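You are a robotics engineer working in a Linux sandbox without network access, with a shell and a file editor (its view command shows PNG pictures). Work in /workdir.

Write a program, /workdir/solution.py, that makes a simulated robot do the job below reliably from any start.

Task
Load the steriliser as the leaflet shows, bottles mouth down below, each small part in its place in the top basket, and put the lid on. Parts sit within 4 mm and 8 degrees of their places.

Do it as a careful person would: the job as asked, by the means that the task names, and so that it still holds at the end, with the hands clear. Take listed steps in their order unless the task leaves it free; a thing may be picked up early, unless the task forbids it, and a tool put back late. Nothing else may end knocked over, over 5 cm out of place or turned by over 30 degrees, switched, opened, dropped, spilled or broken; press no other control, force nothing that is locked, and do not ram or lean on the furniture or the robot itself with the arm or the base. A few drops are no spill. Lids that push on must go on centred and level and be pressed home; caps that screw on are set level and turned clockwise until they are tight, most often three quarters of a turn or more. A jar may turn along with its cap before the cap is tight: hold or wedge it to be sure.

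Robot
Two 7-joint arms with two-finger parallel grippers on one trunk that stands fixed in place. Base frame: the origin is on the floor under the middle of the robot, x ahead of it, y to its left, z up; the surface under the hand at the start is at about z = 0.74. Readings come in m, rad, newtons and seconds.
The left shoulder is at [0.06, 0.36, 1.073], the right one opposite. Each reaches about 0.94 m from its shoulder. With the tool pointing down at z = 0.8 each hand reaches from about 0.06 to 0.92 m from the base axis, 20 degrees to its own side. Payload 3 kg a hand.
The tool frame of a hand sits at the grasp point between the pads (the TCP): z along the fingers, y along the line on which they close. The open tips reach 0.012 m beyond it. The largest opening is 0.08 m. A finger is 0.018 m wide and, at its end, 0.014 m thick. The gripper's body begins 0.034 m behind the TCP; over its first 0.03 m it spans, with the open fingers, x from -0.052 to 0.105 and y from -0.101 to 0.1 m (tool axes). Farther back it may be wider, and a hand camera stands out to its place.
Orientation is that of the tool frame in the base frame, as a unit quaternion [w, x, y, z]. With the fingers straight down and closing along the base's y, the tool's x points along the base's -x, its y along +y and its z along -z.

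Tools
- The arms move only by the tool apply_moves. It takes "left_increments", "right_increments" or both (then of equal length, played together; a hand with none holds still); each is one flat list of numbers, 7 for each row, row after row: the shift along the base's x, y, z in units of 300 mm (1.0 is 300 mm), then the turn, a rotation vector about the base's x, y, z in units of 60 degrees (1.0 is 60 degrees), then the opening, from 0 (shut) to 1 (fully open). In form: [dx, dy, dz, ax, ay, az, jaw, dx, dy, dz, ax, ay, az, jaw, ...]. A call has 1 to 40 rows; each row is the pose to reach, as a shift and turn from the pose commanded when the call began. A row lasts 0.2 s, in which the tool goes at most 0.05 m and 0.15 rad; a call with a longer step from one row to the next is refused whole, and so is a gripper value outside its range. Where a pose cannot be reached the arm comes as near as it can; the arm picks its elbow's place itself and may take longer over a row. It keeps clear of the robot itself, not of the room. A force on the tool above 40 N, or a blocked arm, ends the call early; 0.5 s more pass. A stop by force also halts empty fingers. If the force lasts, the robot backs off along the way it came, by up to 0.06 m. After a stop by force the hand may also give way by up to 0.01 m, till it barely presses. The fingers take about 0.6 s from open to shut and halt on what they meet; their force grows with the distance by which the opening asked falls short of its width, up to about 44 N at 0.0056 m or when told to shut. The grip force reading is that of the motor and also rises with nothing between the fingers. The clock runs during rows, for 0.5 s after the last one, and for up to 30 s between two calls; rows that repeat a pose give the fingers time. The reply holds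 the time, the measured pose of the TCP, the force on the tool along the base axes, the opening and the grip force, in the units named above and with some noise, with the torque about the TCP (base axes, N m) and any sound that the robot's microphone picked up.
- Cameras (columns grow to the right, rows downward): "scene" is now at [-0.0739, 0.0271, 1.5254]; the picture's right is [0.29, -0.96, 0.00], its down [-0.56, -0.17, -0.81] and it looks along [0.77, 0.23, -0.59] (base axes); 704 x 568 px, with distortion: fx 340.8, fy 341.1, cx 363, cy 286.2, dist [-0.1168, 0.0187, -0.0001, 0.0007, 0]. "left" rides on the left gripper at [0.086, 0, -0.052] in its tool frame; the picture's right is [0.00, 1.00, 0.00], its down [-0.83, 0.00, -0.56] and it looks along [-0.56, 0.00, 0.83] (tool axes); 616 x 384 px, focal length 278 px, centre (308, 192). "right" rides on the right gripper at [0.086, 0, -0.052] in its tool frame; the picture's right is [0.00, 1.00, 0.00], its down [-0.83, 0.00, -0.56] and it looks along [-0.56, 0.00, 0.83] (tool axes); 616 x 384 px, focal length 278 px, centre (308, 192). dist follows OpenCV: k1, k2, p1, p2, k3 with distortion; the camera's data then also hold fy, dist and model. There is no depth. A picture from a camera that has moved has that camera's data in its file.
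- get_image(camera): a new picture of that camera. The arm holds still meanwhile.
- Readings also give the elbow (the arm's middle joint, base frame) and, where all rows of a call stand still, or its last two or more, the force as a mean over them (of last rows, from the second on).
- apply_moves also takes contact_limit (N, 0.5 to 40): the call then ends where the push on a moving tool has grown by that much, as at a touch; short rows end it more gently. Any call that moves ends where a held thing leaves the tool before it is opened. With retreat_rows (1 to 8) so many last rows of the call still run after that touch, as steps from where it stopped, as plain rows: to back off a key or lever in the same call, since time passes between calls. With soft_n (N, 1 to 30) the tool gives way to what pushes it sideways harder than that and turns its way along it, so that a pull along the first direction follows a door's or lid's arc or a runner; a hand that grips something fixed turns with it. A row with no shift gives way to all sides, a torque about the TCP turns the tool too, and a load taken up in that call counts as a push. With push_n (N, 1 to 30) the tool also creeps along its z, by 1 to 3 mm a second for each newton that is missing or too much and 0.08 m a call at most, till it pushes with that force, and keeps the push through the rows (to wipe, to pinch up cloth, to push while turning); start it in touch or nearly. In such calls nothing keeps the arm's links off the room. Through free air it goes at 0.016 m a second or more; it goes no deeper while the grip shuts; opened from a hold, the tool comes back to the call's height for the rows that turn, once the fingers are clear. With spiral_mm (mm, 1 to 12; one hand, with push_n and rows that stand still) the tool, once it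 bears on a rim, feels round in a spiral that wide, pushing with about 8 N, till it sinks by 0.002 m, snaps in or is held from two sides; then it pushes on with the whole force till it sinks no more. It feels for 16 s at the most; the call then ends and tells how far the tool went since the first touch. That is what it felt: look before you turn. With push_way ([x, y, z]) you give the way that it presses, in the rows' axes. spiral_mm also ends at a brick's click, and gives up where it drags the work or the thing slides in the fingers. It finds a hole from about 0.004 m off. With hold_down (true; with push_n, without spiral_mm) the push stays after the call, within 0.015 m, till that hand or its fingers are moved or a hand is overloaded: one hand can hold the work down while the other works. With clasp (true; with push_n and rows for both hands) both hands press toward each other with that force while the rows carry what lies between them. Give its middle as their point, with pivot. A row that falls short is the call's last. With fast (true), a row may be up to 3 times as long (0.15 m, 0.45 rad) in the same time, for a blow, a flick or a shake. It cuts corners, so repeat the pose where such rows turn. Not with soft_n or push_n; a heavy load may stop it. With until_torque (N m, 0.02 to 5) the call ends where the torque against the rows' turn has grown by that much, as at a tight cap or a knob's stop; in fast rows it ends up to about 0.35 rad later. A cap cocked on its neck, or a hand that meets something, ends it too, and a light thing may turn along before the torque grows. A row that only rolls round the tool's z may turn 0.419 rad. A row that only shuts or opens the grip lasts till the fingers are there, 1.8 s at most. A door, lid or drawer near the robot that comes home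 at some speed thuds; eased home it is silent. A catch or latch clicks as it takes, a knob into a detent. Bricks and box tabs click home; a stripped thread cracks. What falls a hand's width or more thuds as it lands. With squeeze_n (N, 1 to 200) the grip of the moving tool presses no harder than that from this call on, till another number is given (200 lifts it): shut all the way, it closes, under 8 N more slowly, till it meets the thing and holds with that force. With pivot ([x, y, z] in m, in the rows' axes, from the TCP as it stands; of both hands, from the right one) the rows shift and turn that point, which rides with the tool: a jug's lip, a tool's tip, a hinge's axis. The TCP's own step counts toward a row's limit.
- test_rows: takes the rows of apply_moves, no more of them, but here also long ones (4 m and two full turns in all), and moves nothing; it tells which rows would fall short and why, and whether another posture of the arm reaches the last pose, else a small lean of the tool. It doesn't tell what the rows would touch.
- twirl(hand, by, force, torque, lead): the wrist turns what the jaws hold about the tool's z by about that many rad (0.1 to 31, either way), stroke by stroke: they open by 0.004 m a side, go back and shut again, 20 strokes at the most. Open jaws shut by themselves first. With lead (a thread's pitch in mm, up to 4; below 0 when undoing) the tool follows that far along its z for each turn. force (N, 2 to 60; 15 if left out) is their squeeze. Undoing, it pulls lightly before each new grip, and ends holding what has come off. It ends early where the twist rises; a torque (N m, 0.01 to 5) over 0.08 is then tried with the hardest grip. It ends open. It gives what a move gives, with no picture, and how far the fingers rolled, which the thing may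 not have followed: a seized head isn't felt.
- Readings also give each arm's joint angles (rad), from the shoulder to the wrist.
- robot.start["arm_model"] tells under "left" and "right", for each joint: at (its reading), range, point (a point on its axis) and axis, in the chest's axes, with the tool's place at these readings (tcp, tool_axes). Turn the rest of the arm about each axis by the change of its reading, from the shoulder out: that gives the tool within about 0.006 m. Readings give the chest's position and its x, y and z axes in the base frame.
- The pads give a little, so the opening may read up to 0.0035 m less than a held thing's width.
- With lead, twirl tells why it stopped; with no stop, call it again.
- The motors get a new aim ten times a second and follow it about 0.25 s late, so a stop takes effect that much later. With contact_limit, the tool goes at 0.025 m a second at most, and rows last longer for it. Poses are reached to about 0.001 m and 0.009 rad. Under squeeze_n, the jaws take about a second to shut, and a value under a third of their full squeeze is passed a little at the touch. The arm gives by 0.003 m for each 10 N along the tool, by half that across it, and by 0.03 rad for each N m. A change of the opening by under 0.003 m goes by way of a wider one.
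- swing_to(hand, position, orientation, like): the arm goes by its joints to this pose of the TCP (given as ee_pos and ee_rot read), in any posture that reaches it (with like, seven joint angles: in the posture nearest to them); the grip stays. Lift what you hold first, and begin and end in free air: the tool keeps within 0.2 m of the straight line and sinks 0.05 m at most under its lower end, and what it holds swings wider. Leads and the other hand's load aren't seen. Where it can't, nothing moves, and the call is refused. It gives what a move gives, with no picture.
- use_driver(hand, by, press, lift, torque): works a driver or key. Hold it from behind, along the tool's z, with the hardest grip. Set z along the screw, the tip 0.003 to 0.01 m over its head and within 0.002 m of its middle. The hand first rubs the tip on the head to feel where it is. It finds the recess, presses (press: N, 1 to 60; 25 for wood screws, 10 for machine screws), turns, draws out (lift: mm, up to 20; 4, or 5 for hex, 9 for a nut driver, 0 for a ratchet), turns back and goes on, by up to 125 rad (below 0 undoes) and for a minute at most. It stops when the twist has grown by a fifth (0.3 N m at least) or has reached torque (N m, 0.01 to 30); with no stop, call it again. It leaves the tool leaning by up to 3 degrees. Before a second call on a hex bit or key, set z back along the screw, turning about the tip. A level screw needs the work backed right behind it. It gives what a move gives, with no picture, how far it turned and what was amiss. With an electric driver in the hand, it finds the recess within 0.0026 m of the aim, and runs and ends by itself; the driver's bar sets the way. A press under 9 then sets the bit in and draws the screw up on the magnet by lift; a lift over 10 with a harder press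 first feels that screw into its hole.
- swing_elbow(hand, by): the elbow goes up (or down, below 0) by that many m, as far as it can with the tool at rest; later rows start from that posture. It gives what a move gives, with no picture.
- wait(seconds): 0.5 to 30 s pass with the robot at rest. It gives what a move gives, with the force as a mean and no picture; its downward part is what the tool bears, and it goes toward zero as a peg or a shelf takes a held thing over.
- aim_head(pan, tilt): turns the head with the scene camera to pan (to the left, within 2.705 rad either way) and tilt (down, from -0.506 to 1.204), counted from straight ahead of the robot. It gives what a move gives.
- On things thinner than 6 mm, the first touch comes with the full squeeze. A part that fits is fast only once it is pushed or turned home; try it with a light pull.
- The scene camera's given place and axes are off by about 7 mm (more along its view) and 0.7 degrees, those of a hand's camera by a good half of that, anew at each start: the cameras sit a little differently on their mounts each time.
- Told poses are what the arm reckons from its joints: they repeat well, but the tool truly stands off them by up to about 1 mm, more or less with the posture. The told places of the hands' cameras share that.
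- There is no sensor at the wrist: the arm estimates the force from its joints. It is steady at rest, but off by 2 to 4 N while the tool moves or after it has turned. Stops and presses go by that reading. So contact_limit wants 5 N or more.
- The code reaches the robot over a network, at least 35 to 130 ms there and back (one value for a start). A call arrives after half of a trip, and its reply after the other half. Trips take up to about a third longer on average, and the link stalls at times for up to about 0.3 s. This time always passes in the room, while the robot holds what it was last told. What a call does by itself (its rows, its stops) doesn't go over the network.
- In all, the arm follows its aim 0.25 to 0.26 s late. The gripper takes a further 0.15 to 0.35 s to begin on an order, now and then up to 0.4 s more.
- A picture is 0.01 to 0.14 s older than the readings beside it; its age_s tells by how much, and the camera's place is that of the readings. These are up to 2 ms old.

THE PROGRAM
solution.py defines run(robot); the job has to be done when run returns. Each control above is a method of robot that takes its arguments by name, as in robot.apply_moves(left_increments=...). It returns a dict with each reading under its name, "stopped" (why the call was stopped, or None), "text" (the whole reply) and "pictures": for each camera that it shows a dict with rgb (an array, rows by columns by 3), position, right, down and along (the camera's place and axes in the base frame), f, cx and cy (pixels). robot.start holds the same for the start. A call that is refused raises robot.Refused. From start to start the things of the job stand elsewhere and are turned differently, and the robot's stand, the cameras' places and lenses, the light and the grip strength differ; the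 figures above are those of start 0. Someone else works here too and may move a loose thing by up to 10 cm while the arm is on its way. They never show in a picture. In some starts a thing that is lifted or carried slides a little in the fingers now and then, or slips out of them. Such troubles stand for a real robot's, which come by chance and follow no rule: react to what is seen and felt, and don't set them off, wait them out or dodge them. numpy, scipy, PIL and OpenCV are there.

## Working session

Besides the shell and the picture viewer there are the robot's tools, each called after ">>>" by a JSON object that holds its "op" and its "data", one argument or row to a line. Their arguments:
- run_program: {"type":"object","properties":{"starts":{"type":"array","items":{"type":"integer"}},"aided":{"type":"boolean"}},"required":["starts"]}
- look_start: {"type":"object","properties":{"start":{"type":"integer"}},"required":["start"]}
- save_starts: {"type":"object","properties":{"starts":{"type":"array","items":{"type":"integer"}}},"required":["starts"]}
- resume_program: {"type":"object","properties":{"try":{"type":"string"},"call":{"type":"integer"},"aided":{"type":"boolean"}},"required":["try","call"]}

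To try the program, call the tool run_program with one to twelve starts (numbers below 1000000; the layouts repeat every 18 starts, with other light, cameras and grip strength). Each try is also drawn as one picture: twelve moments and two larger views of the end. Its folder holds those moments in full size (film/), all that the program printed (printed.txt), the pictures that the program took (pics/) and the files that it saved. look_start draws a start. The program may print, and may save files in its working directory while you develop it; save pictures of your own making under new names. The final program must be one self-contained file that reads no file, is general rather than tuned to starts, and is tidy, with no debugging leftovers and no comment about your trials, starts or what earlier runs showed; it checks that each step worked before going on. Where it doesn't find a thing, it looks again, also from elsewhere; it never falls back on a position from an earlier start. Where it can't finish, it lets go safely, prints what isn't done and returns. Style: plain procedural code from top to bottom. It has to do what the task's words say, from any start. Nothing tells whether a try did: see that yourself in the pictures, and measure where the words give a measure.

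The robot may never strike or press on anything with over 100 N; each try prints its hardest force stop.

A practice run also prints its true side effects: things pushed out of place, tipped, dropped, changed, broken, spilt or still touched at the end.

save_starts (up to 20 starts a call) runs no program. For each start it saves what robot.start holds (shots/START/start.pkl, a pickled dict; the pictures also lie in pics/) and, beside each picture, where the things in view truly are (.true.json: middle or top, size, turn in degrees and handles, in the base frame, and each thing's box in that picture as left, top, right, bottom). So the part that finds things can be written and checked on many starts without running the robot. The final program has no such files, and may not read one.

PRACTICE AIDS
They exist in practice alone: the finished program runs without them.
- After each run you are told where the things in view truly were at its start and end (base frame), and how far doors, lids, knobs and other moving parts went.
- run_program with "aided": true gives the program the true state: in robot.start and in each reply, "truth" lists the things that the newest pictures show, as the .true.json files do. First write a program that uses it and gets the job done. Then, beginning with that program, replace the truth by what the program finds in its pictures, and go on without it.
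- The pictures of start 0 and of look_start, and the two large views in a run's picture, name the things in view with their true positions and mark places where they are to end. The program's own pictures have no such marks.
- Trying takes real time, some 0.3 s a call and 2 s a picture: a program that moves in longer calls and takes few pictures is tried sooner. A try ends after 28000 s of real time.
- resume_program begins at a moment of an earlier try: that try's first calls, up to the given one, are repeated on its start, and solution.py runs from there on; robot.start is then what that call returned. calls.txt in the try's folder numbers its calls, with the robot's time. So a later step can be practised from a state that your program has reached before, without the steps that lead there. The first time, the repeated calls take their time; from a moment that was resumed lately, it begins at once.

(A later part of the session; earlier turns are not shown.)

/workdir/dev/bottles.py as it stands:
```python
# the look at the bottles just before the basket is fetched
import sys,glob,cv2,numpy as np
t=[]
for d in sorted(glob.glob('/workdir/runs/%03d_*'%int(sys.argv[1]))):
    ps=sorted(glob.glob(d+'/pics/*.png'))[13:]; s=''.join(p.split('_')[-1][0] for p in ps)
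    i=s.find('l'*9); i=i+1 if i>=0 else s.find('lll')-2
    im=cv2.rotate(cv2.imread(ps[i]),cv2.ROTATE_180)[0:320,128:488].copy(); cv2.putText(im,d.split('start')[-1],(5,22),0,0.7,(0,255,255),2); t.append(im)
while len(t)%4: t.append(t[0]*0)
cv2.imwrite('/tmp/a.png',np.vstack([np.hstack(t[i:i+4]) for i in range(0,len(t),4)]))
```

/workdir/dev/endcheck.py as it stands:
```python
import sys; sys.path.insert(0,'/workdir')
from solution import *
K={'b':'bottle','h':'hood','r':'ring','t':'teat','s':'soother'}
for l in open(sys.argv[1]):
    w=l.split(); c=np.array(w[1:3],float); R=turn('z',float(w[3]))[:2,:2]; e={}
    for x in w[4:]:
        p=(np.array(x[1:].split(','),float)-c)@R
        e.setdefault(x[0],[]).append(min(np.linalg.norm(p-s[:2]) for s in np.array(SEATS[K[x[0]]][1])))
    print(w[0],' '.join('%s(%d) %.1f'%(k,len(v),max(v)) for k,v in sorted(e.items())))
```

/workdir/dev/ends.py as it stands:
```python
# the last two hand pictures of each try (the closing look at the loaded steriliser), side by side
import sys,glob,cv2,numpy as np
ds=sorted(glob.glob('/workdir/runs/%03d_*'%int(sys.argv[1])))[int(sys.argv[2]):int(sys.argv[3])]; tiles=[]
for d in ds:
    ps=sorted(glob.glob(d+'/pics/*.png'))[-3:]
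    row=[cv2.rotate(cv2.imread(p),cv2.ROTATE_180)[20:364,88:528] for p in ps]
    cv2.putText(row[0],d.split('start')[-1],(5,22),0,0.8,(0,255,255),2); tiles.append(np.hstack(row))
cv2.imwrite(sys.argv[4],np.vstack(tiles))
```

View /tmp/a.png

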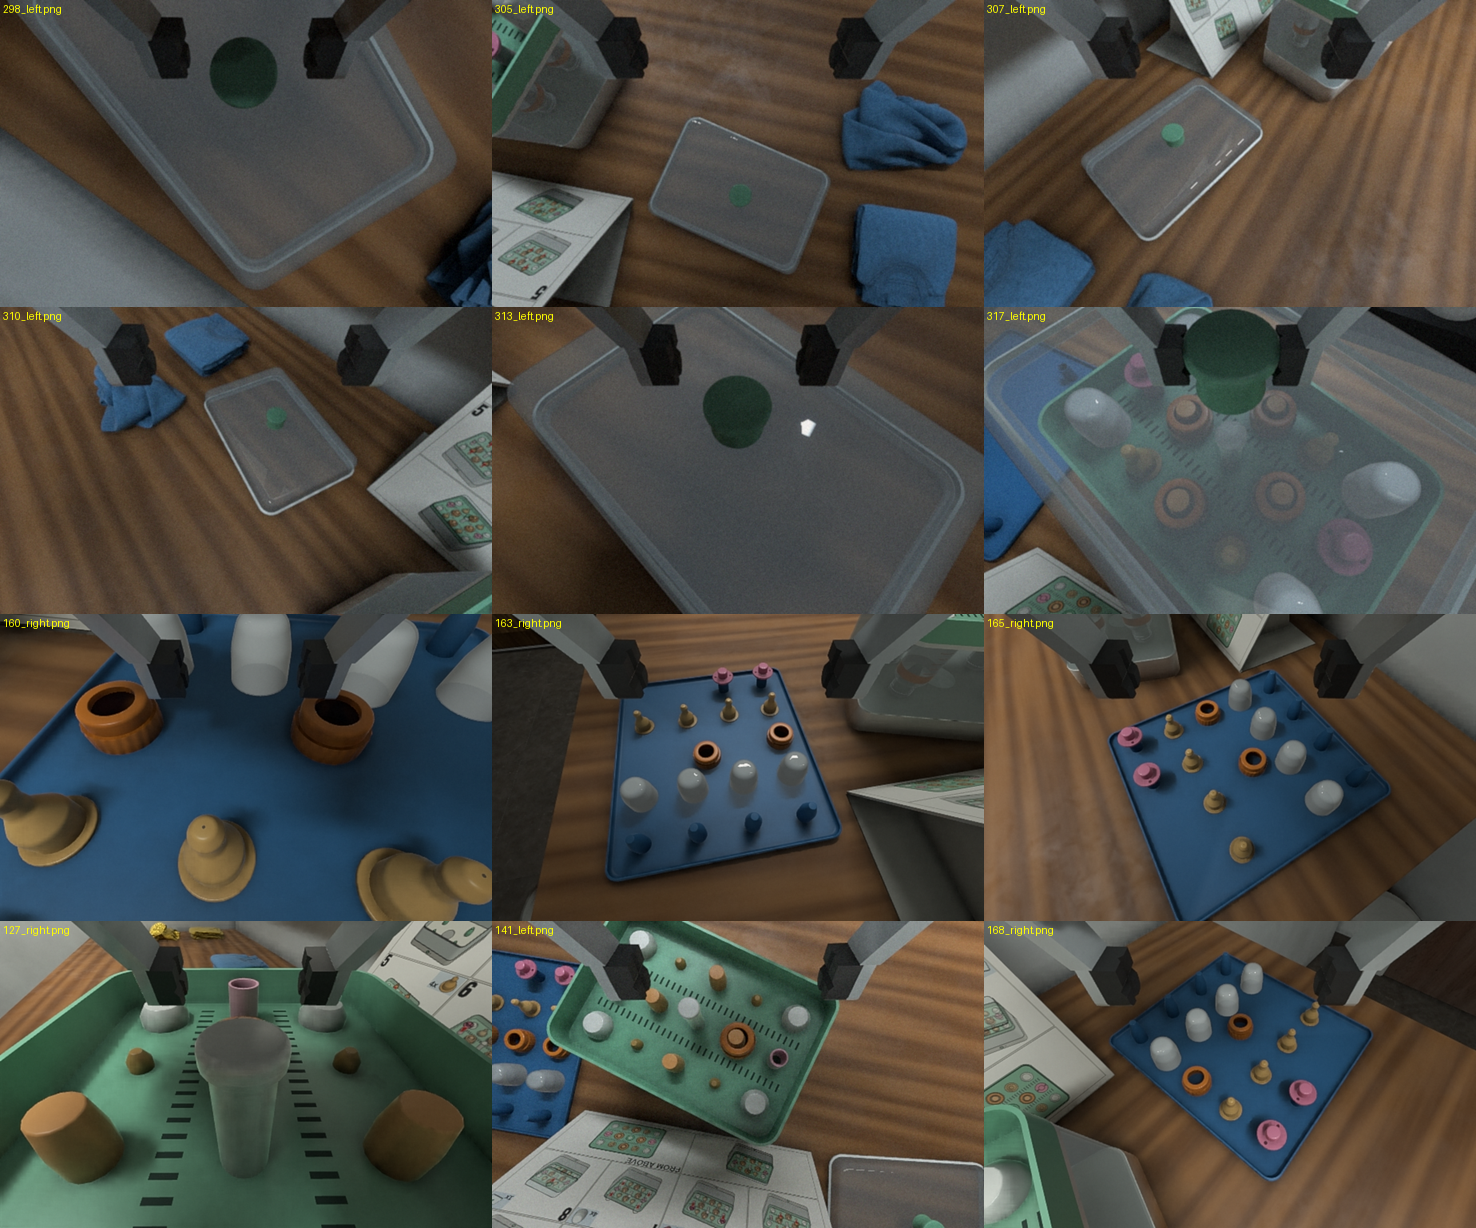

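>>> {"op": "run_program", "data": {
  "starts": [7212,7213,7214,7215,7216,7217,31337,48151,62342,90210,271828,314159]
}}

```text
start 7212: the program ran to its end; ended at 600 s after 257 calls; force stops 0; side effects: none; picture: runs/026_start7212/film.png
truly, at the start (base frame, m): steriliser base middle [0.635, 0.092, 0.818], turned -84.0 degrees; washed bottle middle [0.828, -0.212, 0.794], turned -90.0 degrees; washed hood middle [0.764, -0.212, 0.765], turned -90.0 degrees; washed ring middle [0.7, -0.212, 0.754], turned -90.0 degrees; latex teat middle [0.636, -0.212, 0.763], turned -90.0 degrees; washed bottle middle [0.828, -0.284, 0.794], turned -90.0 degrees; washed hood middle [0.764, -0.284, 0.765], turned -90.0 degrees; washed ring middle [0.7, -0.284, 0.754], turned -90.0 degrees; latex teat middle [0.636, -0.284, 0.763], turned -90.0 degrees; washed bottle middle [0.828, -0.356, 0.794], turned -90.0 degrees; washed hood middle [0.764, -0.356, 0.765], turned -90.0 degrees; washed ring middle [0.7, -0.356, 0.754], turned -90.0 degrees; latex teat middle [0.636, -0.356, 0.763], turned -90.0 degrees; washed bottle middle [0.828, -0.428, 0.794], turned -90.0 degrees; washed hood middle [0.764, -0.428, 0.765], turned -90.0 degrees; washed ring middle [0.7, -0.428, 0.754], turned -90.0 degrees
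truly, at the end (base frame, m): steriliser base middle [0.635, 0.092, 0.818], turned -84.0 degrees; washed bottle middle [0.603, 0.016, 0.836], turned -94.0 degrees; washed hood middle [0.679, 0.201, 0.915], turned -14.0 degrees; washed ring middle [0.641, 0.041, 0.904], turned -84.0 degrees; latex teat middle [0.585, 0.035, 0.913], turned -95.0 degrees; washed bottle middle [0.683, 0.026, 0.836], turned -94.0 degrees; washed hood middle [0.59, -0.017, 0.915], turned -94.0 degrees; washed ring middle [0.63, 0.145, 0.904], turned -73.0 degrees; latex teat middle [0.697, 0.046, 0.913], turned -94.0 degrees; washed bottle middle [0.588, 0.16, 0.836], turned -95.0 degrees; washed hood middle [0.568, 0.19, 0.915], turned -94.0 degrees; washed ring middle [0.691, 0.098, 0.904], turned -84.0 degrees; latex teat middle [0.575, 0.137, 0.913], turned -94.0 degrees; washed hood middle [0.703, -0.005, 0.915], turned -104.0 degrees; washed ring middle [0.58, 0.086, 0.904], turned -114.0 degrees; latex teat middle [0.687, 0.15, 0.913], turned -114.0 degrees
The steriliser is loaded and its lid is on.

start 7213: the program ran to its end; ended at 640 s after 274 calls; force stops 0; side effects: none; picture: runs/026_start7213/film.png
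truly, at the start (base frame, m): steriliser base middle [0.651, 0.1, 0.818], turned -112.0 degrees; washed bottle middle [0.863, -0.159, 0.794], turned -89.0 degrees; washed hood middle [0.799, -0.16, 0.765], turned -89.0 degrees; washed ring middle [0.735, -0.161, 0.754], turned -89.0 degrees; latex teat middle [0.671, -0.162, 0.763], turned -89.0 degrees; washed bottle middle [0.864, -0.231, 0.794], turned -89.0 degrees; washed hood middle [0.8, -0.232, 0.765], turned -89.0 degrees; washed ring middle [0.736, -0.233, 0.754], turned -89.0 degrees; latex teat middle [0.672, -0.234, 0.763], turned -89.0 degrees; washed bottle middle [0.865, -0.303, 0.794], turned -89.0 degrees; washed hood middle [0.801, -0.304, 0.765], turned -89.0 degrees; washed ring middle [0.737, -0.305, 0.754], turned -89.0 degrees; latex teat middle [0.673, -0.306, 0.763], turned -89.0 degrees; washed bottle middle [0.866, -0.375, 0.794], turned -89.0 degrees; washed hood middle [0.802, -0.376, 0.765], turned -89.0 degrees; washed ring middle [0.738, -0.377, 0.754], turned -89.0 degrees
truly, at the end (base frame, m): steriliser base middle [0.651, 0.1, 0.818], turned -112.0 degrees; washed hood middle [0.638, 0.217, 0.915], turned -62.0 degrees; washed ring middle [0.633, 0.052, 0.904], turned -92.0 degrees; latex teat middle [0.618, 0.169, 0.913], turned -92.0 degrees; washed bottle middle [0.662, 0.017, 0.836], turned -153.0 degrees; washed hood middle [0.742, 0.176, 0.915], turned -12.0 degrees; washed ring middle [0.704, 0.078, 0.904], turned -92.0 degrees; latex teat middle [0.581, 0.072, 0.913], turned -92.0 degrees; washed hood middle [0.561, 0.023, 0.915], turned -92.0 degrees; washed ring middle [0.671, 0.148, 0.904], turned -72.0 degrees; latex teat middle [0.685, 0.031, 0.913], turned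 -92.0 degrees; washed hood middle [0.665, -0.019, 0.915], turned -102.0 degrees; washed ring middle [0.6, 0.121, 0.904], turned -31.0 degrees; latex teat middle [0.723, 0.127, 0.913], turned -112.0 degrees; dummy middle [0.689, 0.197, 0.916], turned 68.0 degrees; dummy middle [0.613, 0.003, 0.916], turned -107.0 degrees
Looking again: a bottle does not show on its seat
The steriliser is loaded and its lid is on.

start 7214: the program ran to its end; ended at 643 s after 266 calls; force stops 0; side effects: none; picture: runs/026_start7214/film.png
truly, at the start (base frame, m): steriliser base middle [0.636, 0.029, 0.818], turned -73.0 degrees; washed bottle middle [0.828, -0.212, 0.794], turned -90.0 degrees; washed hood middle [0.764, -0.212, 0.765], turned -90.0 degrees; washed ring middle [0.7, -0.212, 0.754], turned -90.0 degrees; latex teat middle [0.636, -0.212, 0.763], turned -90.0 degrees; washed bottle middle [0.828, -0.284, 0.794], turned -90.0 degrees; washed hood middle [0.764, -0.284, 0.765], turned -90.0 degrees; washed ring middle [0.7, -0.284, 0.754], turned -90.0 degrees; latex teat middle [0.636, -0.284, 0.763], turned -90.0 degrees; washed bottle middle [0.828, -0.356, 0.794], turned -90.0 degrees; washed hood middle [0.764, -0.356, 0.765], turned -90.0 degrees; washed ring middle [0.7, -0.356, 0.754], turned -90.0 degrees; latex teat middle [0.636, -0.356, 0.763], turned -90.0 degrees; washed bottle middle [0.828, -0.428, 0.794], turned -90.0 degrees; washed hood middle [0.764, -0.428, 0.765], turned -90.0 degrees; washed ring middle [0.7, -0.428, 0.754], turned -90.0 degrees
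truly, at the end (base frame, m): steriliser base middle [0.636, 0.029, 0.818], turned -73.0 degrees; washed bottle middle [0.62, -0.052, 0.836], turned -93.0 degrees; washed hood middle [0.613, -0.088, 0.915], turned -103.0 degrees; washed ring middle [0.58, 0.011, 0.904], turned -55.0 degrees; latex teat middle [0.598, -0.038, 0.913], turned -102.0 degrees; washed hood middle [0.551, 0.111, 0.915], turned -83.0 degrees; washed ring middle [0.62, 0.078, 0.904], turned -63.0 degrees; latex teat middle [0.565, 0.061, 0.913], turned -93.0 degrees; washed hood middle [0.721, -0.056, 0.915], turned -83.0 degrees; washed ring middle [0.69, 0.045, 0.904], turned -93.0 degrees; latex teat middle [0.704, -0.005, 0.913], turned -82.0 degrees; washed bottle middle [0.695, -0.028, 0.836], turned -93.0 degrees; washed hood middle [0.657, 0.143, 0.915], turned -93.0 degrees; washed ring middle [0.651, -0.021, 0.904], turned -93.0 degrees; latex teat middle [0.673, 0.094, 0.913], turned -94.0 degrees; dummy middle [0.604, 0.126, 0.916], turned -73.0 degrees
Looking again: a basket is no longer where it was
The steriliser is loaded and its lid is on.

start 7215: the program ran to its end; ended at 611 s after 259 calls; force stops 0; side effects: none; picture: runs/026_start7215/film.png
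truly, at the start (base frame, m): steriliser base middle [0.618, -0.076, 0.818], turned -80.0 degrees; washed bottle middle [0.828, -0.312, 0.794], turned -90.0 degrees; washed hood middle [0.764, -0.312, 0.765], turned -90.0 degrees; washed ring middle [0.7, -0.312, 0.754], turned -90.0 degrees; latex teat middle [0.636, -0.312, 0.763], turned -90.0 degrees; washed bottle middle [0.828, -0.384, 0.794], turned -90.0 degrees; washed hood middle [0.764, -0.384, 0.765], turned -90.0 degrees; washed ring middle [0.7, -0.384, 0.754], turned -90.0 degrees; latex teat middle [0.636, -0.384, 0.763], turned -90.0 degrees; washed bottle middle [0.828, -0.456, 0.794], turned -90.0 degrees; washed hood middle [0.764, -0.456, 0.765], turned -90.0 degrees; washed ring middle [0.7, -0.456, 0.754], turned -90.0 degrees; latex teat middle [0.636, -0.456, 0.763], turned -90.0 degrees; washed bottle middle [0.828, -0.528, 0.794], turned -90.0 degrees; washed hood middle [0.764, -0.528, 0.765], turned -90.0 degrees; washed ring middle [0.7, -0.528, 0.754], turned -90.0 degrees
truly, at the end (base frame, m): steriliser base middle [0.618, -0.076, 0.818], turned -80.0 degrees; washed bottle middle [0.67, -0.141, 0.836], turned -90.0 degrees; washed hood middle [0.581, -0.188, 0.915], turned -110.0 degrees; washed ring middle [0.563, -0.086, 0.904], turned -60.0 degrees; latex teat middle [0.572, -0.136, 0.913], turned -130.0 degrees; washed hood middle [0.691, -0.17, 0.915], turned -90.0 degrees; washed ring middle [0.609, -0.025, 0.904], turned -70.0 degrees; latex teat middle [0.554, -0.035, 0.913], turned -80.0 degrees; washed bottle middle [0.567, -0.012, 0.836], turned -91.0 degrees; washed hood middle [0.545, 0.017, 0.915], turned -90.0 degrees; washed ring middle [0.674, -0.068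, 0.904], turned -91.0 degrees; latex teat middle [0.665, -0.016, 0.913], turned -91.0 degrees; washed bottle middle [0.592, -0.154, 0.836], turned -90.0 degrees; washed hood middle [0.655, 0.035, 0.915], turned -90.0 degrees; washed ring middle [0.628, -0.127, 0.904], turned -80.0 degrees; latex teat middle [0.682, -0.118, 0.913], turned -89.0 degrees
The steriliser is loaded and its lid is on.

start 7216: the program ran to its end; ended at 593 s after 257 calls; force stops 0; side effects: none; picture: runs/026_start7216/film.png
truly, at the start (base frame, m): steriliser base middle [0.614, 0.018, 0.818], turned -85.0 degrees; washed bottle middle [0.828, -0.212, 0.794], turned -90.0 degrees; washed hood middle [0.764, -0.212, 0.765], turned -90.0 degrees; washed ring middle [0.7, -0.212, 0.754], turned -90.0 degrees; latex teat middle [0.636, -0.212, 0.763], turned -90.0 degrees; washed bottle middle [0.828, -0.284, 0.794], turned -90.0 degrees; washed hood middle [0.764, -0.284, 0.765], turned -90.0 degrees; washed ring middle [0.7, -0.284, 0.754], turned -90.0 degrees; latex teat middle [0.636, -0.284, 0.763], turned -90.0 degrees; washed bottle middle [0.828, -0.356, 0.794], turned -90.0 degrees; washed hood middle [0.764, -0.356, 0.765], turned -90.0 degrees; washed ring middle [0.7, -0.356, 0.754], turned -90.0 degrees; latex teat middle [0.636, -0.356, 0.763], turned -90.0 degrees; washed bottle middle [0.828, -0.428, 0.794], turned -90.0 degrees; washed hood middle [0.764, -0.428, 0.765], turned -90.0 degrees; washed ring middle [0.7, -0.428, 0.754], turned -90.0 degrees
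truly, at the end (base frame, m): steriliser base middle [0.614, 0.018, 0.818], turned -85.0 degrees; washed bottle middle [0.579, -0.057, 0.836], turned -88.0 degrees; washed hood middle [0.568, -0.09, 0.915], turned -96.0 degrees; washed ring middle [0.559, 0.013, 0.904], turned -76.0 degrees; latex teat middle [0.563, -0.038, 0.913], turned -146.0 degrees; washed bottle middle [0.66, -0.052, 0.836], turned -84.0 degrees; washed hood middle [0.55, 0.115, 0.915], turned -86.0 degrees; washed ring middle [0.611, 0.07, 0.904], turned -71.0 degrees; latex teat middle [0.555, 0.065, 0.913], turned -86.0 degrees; washed bottle middle [0.648, 0.092, 0.836], turned -85.0 degrees; washed hood middle [0.679, -0.082, 0.915], turned -86.0 degrees; washed ring middle [0.672, 0.023, 0.904], turned -86.0 degrees; latex teat middle [0.674, -0.029, 0.913], turned -86.0 degrees; washed bottle middle [0.569, 0.087, 0.836], turned -86.0 degrees; washed hood middle [0.663, 0.126, 0.915], turned -95.0 degrees; washed ring middle [0.619, -0.034, 0.904], turned -86.0 degrees
The steriliser is loaded and its lid is on.

start 7217: the program ran to its end; ended at 612 s after 258 calls; force stops 0; side effects: none; picture: runs/026_start7217/film.png
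truly, at the start (base frame, m): steriliser base middle [0.684, 0.027, 0.818], turned -82.0 degrees; washed bottle middle [0.863, -0.254, 0.794], turned -89.0 degrees; washed hood middle [0.799, -0.256, 0.765], turned -89.0 degrees; washed ring middle [0.735, -0.257, 0.754], turned -89.0 degrees; latex teat middle [0.671, -0.259, 0.763], turned -89.0 degrees; washed bottle middle [0.864, -0.326, 0.794], turned -89.0 degrees; washed hood middle [0.8, -0.328, 0.765], turned -89.0 degrees; washed ring middle [0.736, -0.329, 0.754], turned -89.0 degrees; latex teat middle [0.673, -0.331, 0.763], turned -89.0 degrees; washed bottle middle [0.866, -0.398, 0.794], turned -89.0 degrees; washed hood middle [0.802, -0.4, 0.765], turned -89.0 degrees; washed ring middle [0.738, -0.401, 0.754], turned -89.0 degrees; latex teat middle [0.674, -0.403, 0.763], turned -89.0 degrees; washed bottle middle [0.868, -0.47, 0.794], turned -89.0 degrees; washed hood middle [0.804, -0.472, 0.765], turned -89.0 degrees; washed ring middle [0.74, -0.473, 0.754], turned -89.0 degrees
truly, at the end (base frame, m): steriliser base middle [0.684, 0.027, 0.818], turned -82.0 degrees; washed bottle middle [0.734, -0.039, 0.836], turned -91.0 degrees; washed hood middle [0.755, -0.067, 0.915], turned -81.0 degrees; washed ring middle [0.691, -0.024, 0.904], turned -81.0 degrees; latex teat middle [0.636, -0.032, 0.913], turned -81.0 degrees; washed bottle middle [0.713, 0.105, 0.836], turned -91.0 degrees; washed hood middle [0.645, -0.085, 0.915], turned -91.0 degrees; washed ring middle [0.676, 0.079, 0.904], turned -71.0 degrees; latex teat middle [0.621, 0.07, 0.913], turned -101.0 degrees; washed bottle middle [0.633, 0.093, 0.836], turned -51.0 degrees; washed hood middle [0.613, 0.122, 0.915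], turned -90.0 degrees; washed ring middle [0.74, 0.036, 0.904], turned -81.0 degrees; latex teat middle [0.748, -0.016, 0.913], turned -91.0 degrees; washed bottle middle [0.655, -0.05, 0.836], turned -82.0 degrees; washed hood middle [0.724, 0.139, 0.915], turned -91.0 degrees; washed ring middle [0.629, 0.019, 0.904], turned -102.0 degrees
The steriliser is loaded and its lid is on.

start 31337: the program ran to its end; ended at 605 s after 259 calls; force stops 0; side effects: none; picture: runs/026_start31337/film.png
truly, at the start (base frame, m): steriliser base middle [0.684, 0.027, 0.818], turned -82.0 degrees; washed bottle middle [0.863, -0.254, 0.794], turned -89.0 degrees; washed hood middle [0.799, -0.256, 0.765], turned -89.0 degrees; washed ring middle [0.735, -0.257, 0.754], turned -89.0 degrees; latex teat middle [0.671, -0.259, 0.763], turned -89.0 degrees; washed bottle middle [0.864, -0.326, 0.794], turned -89.0 degrees; washed hood middle [0.8, -0.328, 0.765], turned -89.0 degrees; washed ring middle [0.736, -0.329, 0.754], turned -89.0 degrees; latex teat middle [0.673, -0.331, 0.763], turned -89.0 degrees; washed bottle middle [0.866, -0.398, 0.794], turned -89.0 degrees; washed hood middle [0.802, -0.4, 0.765], turned -89.0 degrees; washed ring middle [0.738, -0.401, 0.754], turned -89.0 degrees; latex teat middle [0.674, -0.403, 0.763], turned -89.0 degrees; washed bottle middle [0.868, -0.47, 0.794], turned -89.0 degrees; washed hood middle [0.804, -0.472, 0.765], turned -89.0 degrees; washed ring middle [0.74, -0.473, 0.754], turned -89.0 degrees
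truly, at the end (base frame, m): steriliser base middle [0.684, 0.027, 0.818], turned -82.0 degrees; washed bottle middle [0.734, -0.039, 0.836], turned -92.0 degrees; washed hood middle [0.755, -0.068, 0.915], turned -122.0 degrees; washed ring middle [0.629, 0.018, 0.904], turned -101.0 degrees; latex teat middle [0.637, -0.033, 0.913], turned -82.0 degrees; washed hood middle [0.615, 0.121, 0.915], turned -102.0 degrees; washed ring middle [0.678, 0.079, 0.904], turned -71.0 degrees; latex teat middle [0.622, 0.069, 0.913], turned -92.0 degrees; washed bottle middle [0.634, 0.093, 0.836], turned -82.0 degrees; washed hood middle [0.645, -0.085, 0.915], turned -92.0 degrees; washed ring middle [0.741, 0.035, 0.904], turned -81.0 degrees; latex teat middle [0.748, -0.017, 0.913], turned -91.0 degrees; washed bottle middle [0.656, -0.051, 0.836], turned -92.0 degrees; washed hood middle [0.725, 0.136, 0.915], turned -103.0 degrees; washed ring middle [0.692, -0.024, 0.904], turned -74.0 degrees; dummy middle [0.669, 0.129, 0.916], turned -82.0 degrees
The steriliser is loaded and its lid is on.

start 48151: the program ran to its end; ended at 684 s after 283 calls; force stops 0; side effects: none; picture: runs/026_start48151/film.png
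truly, at the start (base frame, m): steriliser base middle [0.689, 0.071, 0.818], turned -89.0 degrees; washed bottle middle [0.86, -0.162, 0.794], turned -90.0 degrees; washed hood middle [0.796, -0.162, 0.765], turned -90.0 degrees; washed ring middle [0.732, -0.162, 0.754], turned -90.0 degrees; latex teat middle [0.668, -0.162, 0.763], turned -90.0 degrees; washed bottle middle [0.86, -0.234, 0.794], turned -90.0 degrees; washed hood middle [0.796, -0.234, 0.765], turned -90.0 degrees; washed ring middle [0.732, -0.234, 0.754], turned -90.0 degrees; latex teat middle [0.668, -0.234, 0.763], turned -90.0 degrees; washed bottle middle [0.861, -0.306, 0.794], turned -90.0 degrees; washed hood middle [0.797, -0.306, 0.765], turned -90.0 degrees; washed ring middle [0.733, -0.306, 0.754], turned -90.0 degrees; latex teat middle [0.669, -0.306, 0.763], turned -90.0 degrees; washed bottle middle [0.861, -0.378, 0.794], turned -90.0 degrees; washed hood middle [0.797, -0.378, 0.765], turned -90.0 degrees; washed ring middle [0.733, -0.378, 0.754], turned -90.0 degrees
truly, at the end (base frame, m): steriliser base middle [0.689, 0.071, 0.818], turned -89.0 degrees; washed bottle middle [0.651, -0.002, 0.836], turned -99.0 degrees; washed hood middle [0.636, -0.034, 0.915], turned -128.0 degrees; washed ring middle [0.635, 0.07, 0.904], turned -49.0 degrees; latex teat middle [0.632, 0.123, 0.913], turned -79.0 degrees; washed bottle middle [0.731, -0.001, 0.836], turned -119.0 degrees; washed hood middle [0.742, 0.176, 0.915], turned -19.0 degrees; washed ring middle [0.688, 0.124, 0.904], turned -49.0 degrees; latex teat middle [0.747, 0.021, 0.913], turned -89.0 degrees; washed bottle middle [0.648, 0.143, 0.836], turned -89.0 degrees; washed hood middle [0.631, 0.174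, 0.915], turned -48.0 degrees; washed ring middle [0.746, 0.072, 0.904], turned -80.0 degrees; latex teat middle [0.635, 0.019, 0.913], turned -82.0 degrees; washed bottle middle [0.728, 0.145, 0.836], turned -89.0 degrees; washed hood middle [0.746, -0.033, 0.915], turned -89.0 degrees; washed ring middle [0.691, 0.02, 0.904], turned -89.0 degrees
Looking again: a bottle does not show on its seat
Looking again: a teat is no longer where it was
The steriliser is loaded and its lid is on.

start 62342: the program ran to its end; ended at 635 s after 273 calls; force stops 0; side effects: none; picture: runs/026_start62342/film.png
truly, at the start (base frame, m): steriliser base middle [0.627, 0.048, 0.818], turned -111.0 degrees; washed bottle middle [0.828, -0.212, 0.794], turned -90.0 degrees; washed hood middle [0.764, -0.212, 0.765], turned -90.0 degrees; washed ring middle [0.7, -0.212, 0.754], turned -90.0 degrees; latex teat middle [0.636, -0.212, 0.763], turned -90.0 degrees; washed bottle middle [0.828, -0.284, 0.794], turned -90.0 degrees; washed hood middle [0.764, -0.284, 0.765], turned -90.0 degrees; washed ring middle [0.7, -0.284, 0.754], turned -90.0 degrees; latex teat middle [0.636, -0.284, 0.763], turned -90.0 degrees; washed bottle middle [0.828, -0.356, 0.794], turned -90.0 degrees; washed hood middle [0.764, -0.356, 0.765], turned -90.0 degrees; washed ring middle [0.7, -0.356, 0.754], turned -90.0 degrees; latex teat middle [0.636, -0.356, 0.763], turned -90.0 degrees; washed bottle middle [0.828, -0.428, 0.794], turned -90.0 degrees; washed hood middle [0.764, -0.428, 0.765], turned -90.0 degrees; washed ring middle [0.7, -0.428, 0.754], turned -90.0 degrees
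truly, at the end (base frame, m): steriliser base middle [0.627, 0.048, 0.818], turned -111.0 degrees; washed bottle middle [0.564, -0.005, 0.836], turned -91.0 degrees; washed hood middle [0.538, -0.029, 0.915], turned -81.0 degrees; washed ring middle [0.61, 0.001, 0.904], turned -91.0 degrees; latex teat middle [0.662, -0.02, 0.913], turned -91.0 degrees; washed bottle middle [0.639, -0.035, 0.836], turned -89.0 degrees; washed hood middle [0.643, -0.069, 0.915], turned -90.0 degrees; washed ring middle [0.681, 0.029, 0.904], turned -91.0 degrees; latex teat middle [0.557, 0.02, 0.913], turned -91.0 degrees; washed hood middle [0.613, 0.165, 0.915], turned -91.0 degrees; washed ring middle [0.647, 0.097, 0.904], turned -95.0 degrees; latex teat middle [0.594, 0.118, 0.913], turned -97.0 degrees; washed bottle middle [0.615, 0.13, 0.836], turned -100.0 degrees; washed hood middle [0.716, 0.125, 0.915], turned -102.0 degrees; washed ring middle [0.576, 0.068, 0.904], turned -130.0 degrees; latex teat middle [0.699, 0.077, 0.913], turned -86.0 degrees
Looking again: a teat is no longer where it was
The steriliser is loaded and its lid is on.

start 90210: the program ran to its end; ended at 595 s after 257 calls; force stops 0; side effects: none; picture: runs/026_start90210/film.png
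truly, at the start (base frame, m): steriliser base middle [0.635, 0.092, 0.818], turned -84.0 degrees; washed bottle middle [0.828, -0.212, 0.794], turned -90.0 degrees; washed hood middle [0.764, -0.212, 0.765], turned -90.0 degrees; washed ring middle [0.7, -0.212, 0.754], turned -90.0 degrees; latex teat middle [0.636, -0.212, 0.763], turned -90.0 degrees; washed bottle middle [0.828, -0.284, 0.794], turned -90.0 degrees; washed hood middle [0.764, -0.284, 0.765], turned -90.0 degrees; washed ring middle [0.7, -0.284, 0.754], turned -90.0 degrees; latex teat middle [0.636, -0.284, 0.763], turned -90.0 degrees; washed bottle middle [0.828, -0.356, 0.794], turned -90.0 degrees; washed hood middle [0.764, -0.356, 0.765], turned -90.0 degrees; washed ring middle [0.7, -0.356, 0.754], turned -90.0 degrees; latex teat middle [0.636, -0.356, 0.763], turned -90.0 degrees; washed bottle middle [0.828, -0.428, 0.794], turned -90.0 degrees; washed hood middle [0.764, -0.428, 0.765], turned -90.0 degrees; washed ring middle [0.7, -0.428, 0.754], turned -90.0 degrees
truly, at the end (base frame, m): steriliser base middle [0.635, 0.092, 0.818], turned -84.0 degrees; washed bottle middle [0.603, 0.016, 0.836], turned -94.0 degrees; washed hood middle [0.68, 0.201, 0.915], turned -13.0 degrees; washed ring middle [0.641, 0.04, 0.904], turned -84.0 degrees; latex teat middle [0.697, 0.046, 0.913], turned -84.0 degrees; washed bottle middle [0.683, 0.025, 0.836], turned -94.0 degrees; washed hood middle [0.702, -0.005, 0.915], turned -95.0 degrees; washed ring middle [0.63, 0.144, 0.904], turned -74.0 degrees; latex teat middle [0.586, 0.034, 0.913], turned -94.0 degrees; washed hood middle [0.591, -0.017, 0.915], turned -94.0 degrees; washed ring middle [0.692, 0.097, 0.904], turned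 -84.0 degrees; latex teat middle [0.574, 0.138, 0.913], turned -79.0 degrees; washed hood middle [0.568, 0.19, 0.915], turned -99.0 degrees; washed ring middle [0.581, 0.087, 0.904], turned -103.0 degrees; latex teat middle [0.686, 0.149, 0.913], turned -102.0 degrees; dummy middle [0.646, -0.011, 0.916], turned -84.0 degrees
The steriliser is loaded and its lid is on.

start 271828: the program ran to its end; ended at 623 s after 259 calls; force stops 0; side effects: none; picture: runs/026_start271828/film.png
truly, at the start (base frame, m): steriliser base middle [0.654, 0.096, 0.818], turned -100.0 degrees; washed bottle middle [0.861, -0.16, 0.794], turned -89.0 degrees; washed hood middle [0.797, -0.161, 0.765], turned -89.0 degrees; washed ring middle [0.734, -0.162, 0.754], turned -89.0 degrees; latex teat middle [0.67, -0.163, 0.763], turned -89.0 degrees; washed bottle middle [0.863, -0.232, 0.794], turned -89.0 degrees; washed hood middle [0.799, -0.233, 0.765], turned -89.0 degrees; washed ring middle [0.735, -0.234, 0.754], turned -89.0 degrees; latex teat middle [0.671, -0.235, 0.763], turned -89.0 degrees; washed bottle middle [0.864, -0.304, 0.794], turned -89.0 degrees; washed hood middle [0.8, -0.305, 0.765], turned -89.0 degrees; washed ring middle [0.736, -0.306, 0.754], turned -89.0 degrees; latex teat middle [0.672, -0.307, 0.763], turned -89.0 degrees; washed bottle middle [0.866, -0.376, 0.794], turned -89.0 degrees; washed hood middle [0.802, -0.377, 0.765], turned -89.0 degrees; washed ring middle [0.738, -0.378, 0.754], turned -89.0 degrees
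truly, at the end (base frame, m): steriliser base middle [0.654, 0.096, 0.818], turned -100.0 degrees; washed bottle middle [0.601, 0.033, 0.836], turned -100.0 degrees; washed hood middle [0.728, 0.188, 0.915], turned -20.0 degrees; washed ring middle [0.645, 0.045, 0.904], turned -90.0 degrees; latex teat middle [0.701, 0.036, 0.913], turned -90.0 degrees; washed bottle middle [0.682, 0.018, 0.836], turned -90.0 degrees; washed hood middle [0.617, 0.208, 0.915], turned -60.0 degrees; washed ring middle [0.71, 0.085, 0.904], turned -90.0 degrees; latex teat middle [0.717, 0.137, 0.913], turned 10.0 degrees; washed hood middle [0.58, 0.004, 0.915], turned -90.0 degrees; washed ring middle [0.664, 0.148, 0.904], turned -61.0 degrees; latex teat middle [0.59, 0.055, 0.913], turned -91.0 degrees; washed hood middle [0.691, -0.016, 0.915], turned -90.0 degrees; washed ring middle [0.598, 0.106, 0.904], turned -117.0 degrees; latex teat middle [0.609, 0.157, 0.913], turned -90.0 degrees; dummy middle [0.635, -0.006, 0.916], turned -100.0 degrees
The steriliser is loaded and its lid is on.

start 314159: the program ran to its end; ended at 630 s after 274 calls; force stops 0; side effects: none; picture: runs/026_start314159/film.png
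truly, at the start (base frame, m): steriliser base middle [0.661, 0.076, 0.818], turned -99.0 degrees; washed bottle middle [0.858, -0.162, 0.794], turned -91.0 degrees; washed hood middle [0.794, -0.161, 0.765], turned -91.0 degrees; washed ring middle [0.73, -0.159, 0.754], turned -91.0 degrees; latex teat middle [0.666, -0.158, 0.763], turned -91.0 degrees; washed bottle middle [0.857, -0.234, 0.794], turned -91.0 degrees; washed hood middle [0.793, -0.233, 0.765], turned -91.0 degrees; washed ring middle [0.729, -0.231, 0.754], turned -91.0 degrees; latex teat middle [0.665, -0.23, 0.763], turned -91.0 degrees; washed bottle middle [0.855, -0.306, 0.794], turned -91.0 degrees; washed hood middle [0.791, -0.304, 0.765], turned -91.0 degrees; washed ring middle [0.727, -0.303, 0.754], turned -91.0 degrees; latex teat middle [0.663, -0.302, 0.763], turned -91.0 degrees; washed bottle middle [0.854, -0.378, 0.794], turned -91.0 degrees; washed hood middle [0.79, -0.376, 0.765], turned -91.0 degrees; washed ring middle [0.726, -0.375, 0.754], turned -91.0 degrees
truly, at the end (base frame, m): steriliser base middle [0.661, 0.076, 0.818], turned -99.0 degrees; washed bottle middle [0.611, 0.012, 0.836], turned -110.0 degrees; washed hood middle [0.591, -0.018, 0.915], turned -71.0 degrees; washed ring middle [0.606, 0.085, 0.904], turned -19.0 degrees; latex teat middle [0.598, 0.034, 0.913], turned -109.0 degrees; washed bottle middle [0.69, -0.002, 0.836], turned -100.0 degrees; washed hood middle [0.735, 0.17, 0.915], turned -20.0 degrees; washed ring middle [0.67, 0.128, 0.904], turned -79.0 degrees; latex teat middle [0.725, 0.118, 0.913], turned -20.0 degrees; washed hood middle [0.623, 0.187, 0.915], turned -54.0 degrees; washed ring middle [0.718, 0.067, 0.904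], turned -89.0 degrees; latex teat middle [0.709, 0.015, 0.913], turned -90.0 degrees; washed bottle middle [0.634, 0.153, 0.836], turned -89.0 degrees; washed hood middle [0.7, -0.037, 0.915], turned -90.0 degrees; washed ring middle [0.654, 0.025, 0.904], turned -73.0 degrees; latex teat middle [0.615, 0.136, 0.913], turned -90.0 degrees
Looking again: a bottle does not show on its seat
The steriliser is loaded and its lid is on.
```

```bash
cd /workdir && cat > dev/ends26.txt <<'EOF'
7212 635 92 -84 b603,16 h679,201 r641,41 t585,35 b683,26 h590,-17 r630,145 t697,46 b588,160 h568,190 r691,98 t575,137 h703,-5 r580,86 t687,150
7213 651 100 -112 h638,217 r633,52 t618,169 b662,17 h742,176 r704,78 t581,72 h561,23 r671,148 t685,31 h665,-19 r600,121 t723,127 s689,197 s613,3
7214 636 29 -73 b620,-52 h613,-88 r580,11 t598,-38 h551,111 r620,78 t565,61 h721,-56 r690,45 t704,-5 b695,-28 h657,143 r651,-21 t673,94 s604,126
7215 618 -76 -80 b670,-141 h581,-188 r563,-86 t572,-136 h691,-170 r609,-25 t554,-35 b567,-12 h545,17 r674,-68 t665,-16 b592,-154 h655,35 r628,-127 t682,-118
7216 614 18 -85 b579,-57 h568,-90 r559,13 t563,-38 b660,-52 h550,115 r611,70 t555,65 b648,92 h679,-82 r672,23 t674,-29 b569,87 h663,126 r619,-34
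7217 684 27 -82 b734,-39 h755,-67 r691,-24 t636,-32 b713,105 h645,-85 r676,79 t621,70 b633,93 h613,122 r740,36 t748,-16 b655,-50 h724,139 r629,19
31337 684 27 -82 b734,-39 h755,-68 r629,18 t637,-33 h615,121 r678,79 t622,69 b634,93 h645,-85 r741,35 t748,-17 b656,-51 h725,136 r692,-24 s669,129
48151 689 71 -89 b651,-2 h636,-34 r635,70 t632,123 b731,-1 h742,176 r688,124 t747,21 b648,143 h631,174 r746,72 t635,19 b728,145 h746,-33 r691,20
62342 627 48 -111 b564,-5 h538,-29 r610,1 t662,-20 b639,-35 h643,-69 r681,29 t557,20 h613,165 r647,97 t594,118 b615,130 h716,125 r576,68 t699,77
90210 635 92 -84 b603,16 h680,201 r641,40 t697,46 b683,25 h702,-5 r630,144 t586,34 h591,-17 r692,97 t574,138 h568,190 r581,87 t686,149 s646,-11
271828 654 96 -100 b601,33 h728,188 r645,45 t701,36 b682,18 h617,208 r710,85 t717,137 h580,4 r664,148 t590,55 h691,-16 r598,106 t609,157 s635,-6
314159 661 76 -99 b611,12 h591,-18 r606,85 t598,34 b690,-2 h735,170 r670,128 t725,118 h623,187 r718,67 t709,15 b634,153 h700,-37 r654,25 t615,136
EOF
python3 dev/endcheck.py dev/ends26.txt; python3 dev/ends.py 26 0 6 /tmp/e1.png; python3 dev/ends.py 26 6 12 /tmp/e2.png; python3 dev/bottles.py 26; cat runs/02[56]_*/printed.txt | sort | uniq -c
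```

```text
7212 b(3) 1.6 h(4) 1.5 r(4) 1.4 t(4) 1.8
7213 b(1) 1.5 h(4) 1.9 r(4) 1.5 s(2) 1.1 t(4) 1.6
7214 b(2) 1.3 h(4) 2.8 r(4) 2.9 s(1) 2.9 t(4) 2.6
7215 b(3) 1.0 h(4) 1.3 r(4) 1.9 t(4) 1.3
7216 b(4) 1.8 h(4) 2.3 r(4) 2.2 t(3) 1.3
7217 b(4) 1.4 h(4) 2.3 r(4) 1.3 t(3) 1.5
31337 b(3) 2.0 h(4) 2.3 r(4) 1.6 s(1) 1.1 t(3) 1.8
48151 b(4) 1.3 h(4) 1.3 r(4) 2.0 t(3) 1.5
62342 b(3) 1.5 h(4) 1.0 r(4) 2.3 t(4) 1.5
90210 b(2) 0.8 h(4) 0.9 r(4) 1.9 s(1) 0.4 t(4) 1.3
271828 b(2) 1.5 h(4) 1.1 r(4) 1.5 s(1) 1.0 t(4) 1.3
314159 b(3) 1.3 h(4) 2.4 r(4) 1.7 t(4) 1.2
      2 Looking again: a basket is no longer where it was
      5 Looking again: a bottle does not show on its seat
      1 Looking again: a lid slipped out of the fingers
      1 Looking again: a ring does not show on its seat
      1 Looking again: a ring is no longer where it was
      2 Looking again: a teat is no longer where it was
     24 The steriliser is loaded and its lid is on.
```

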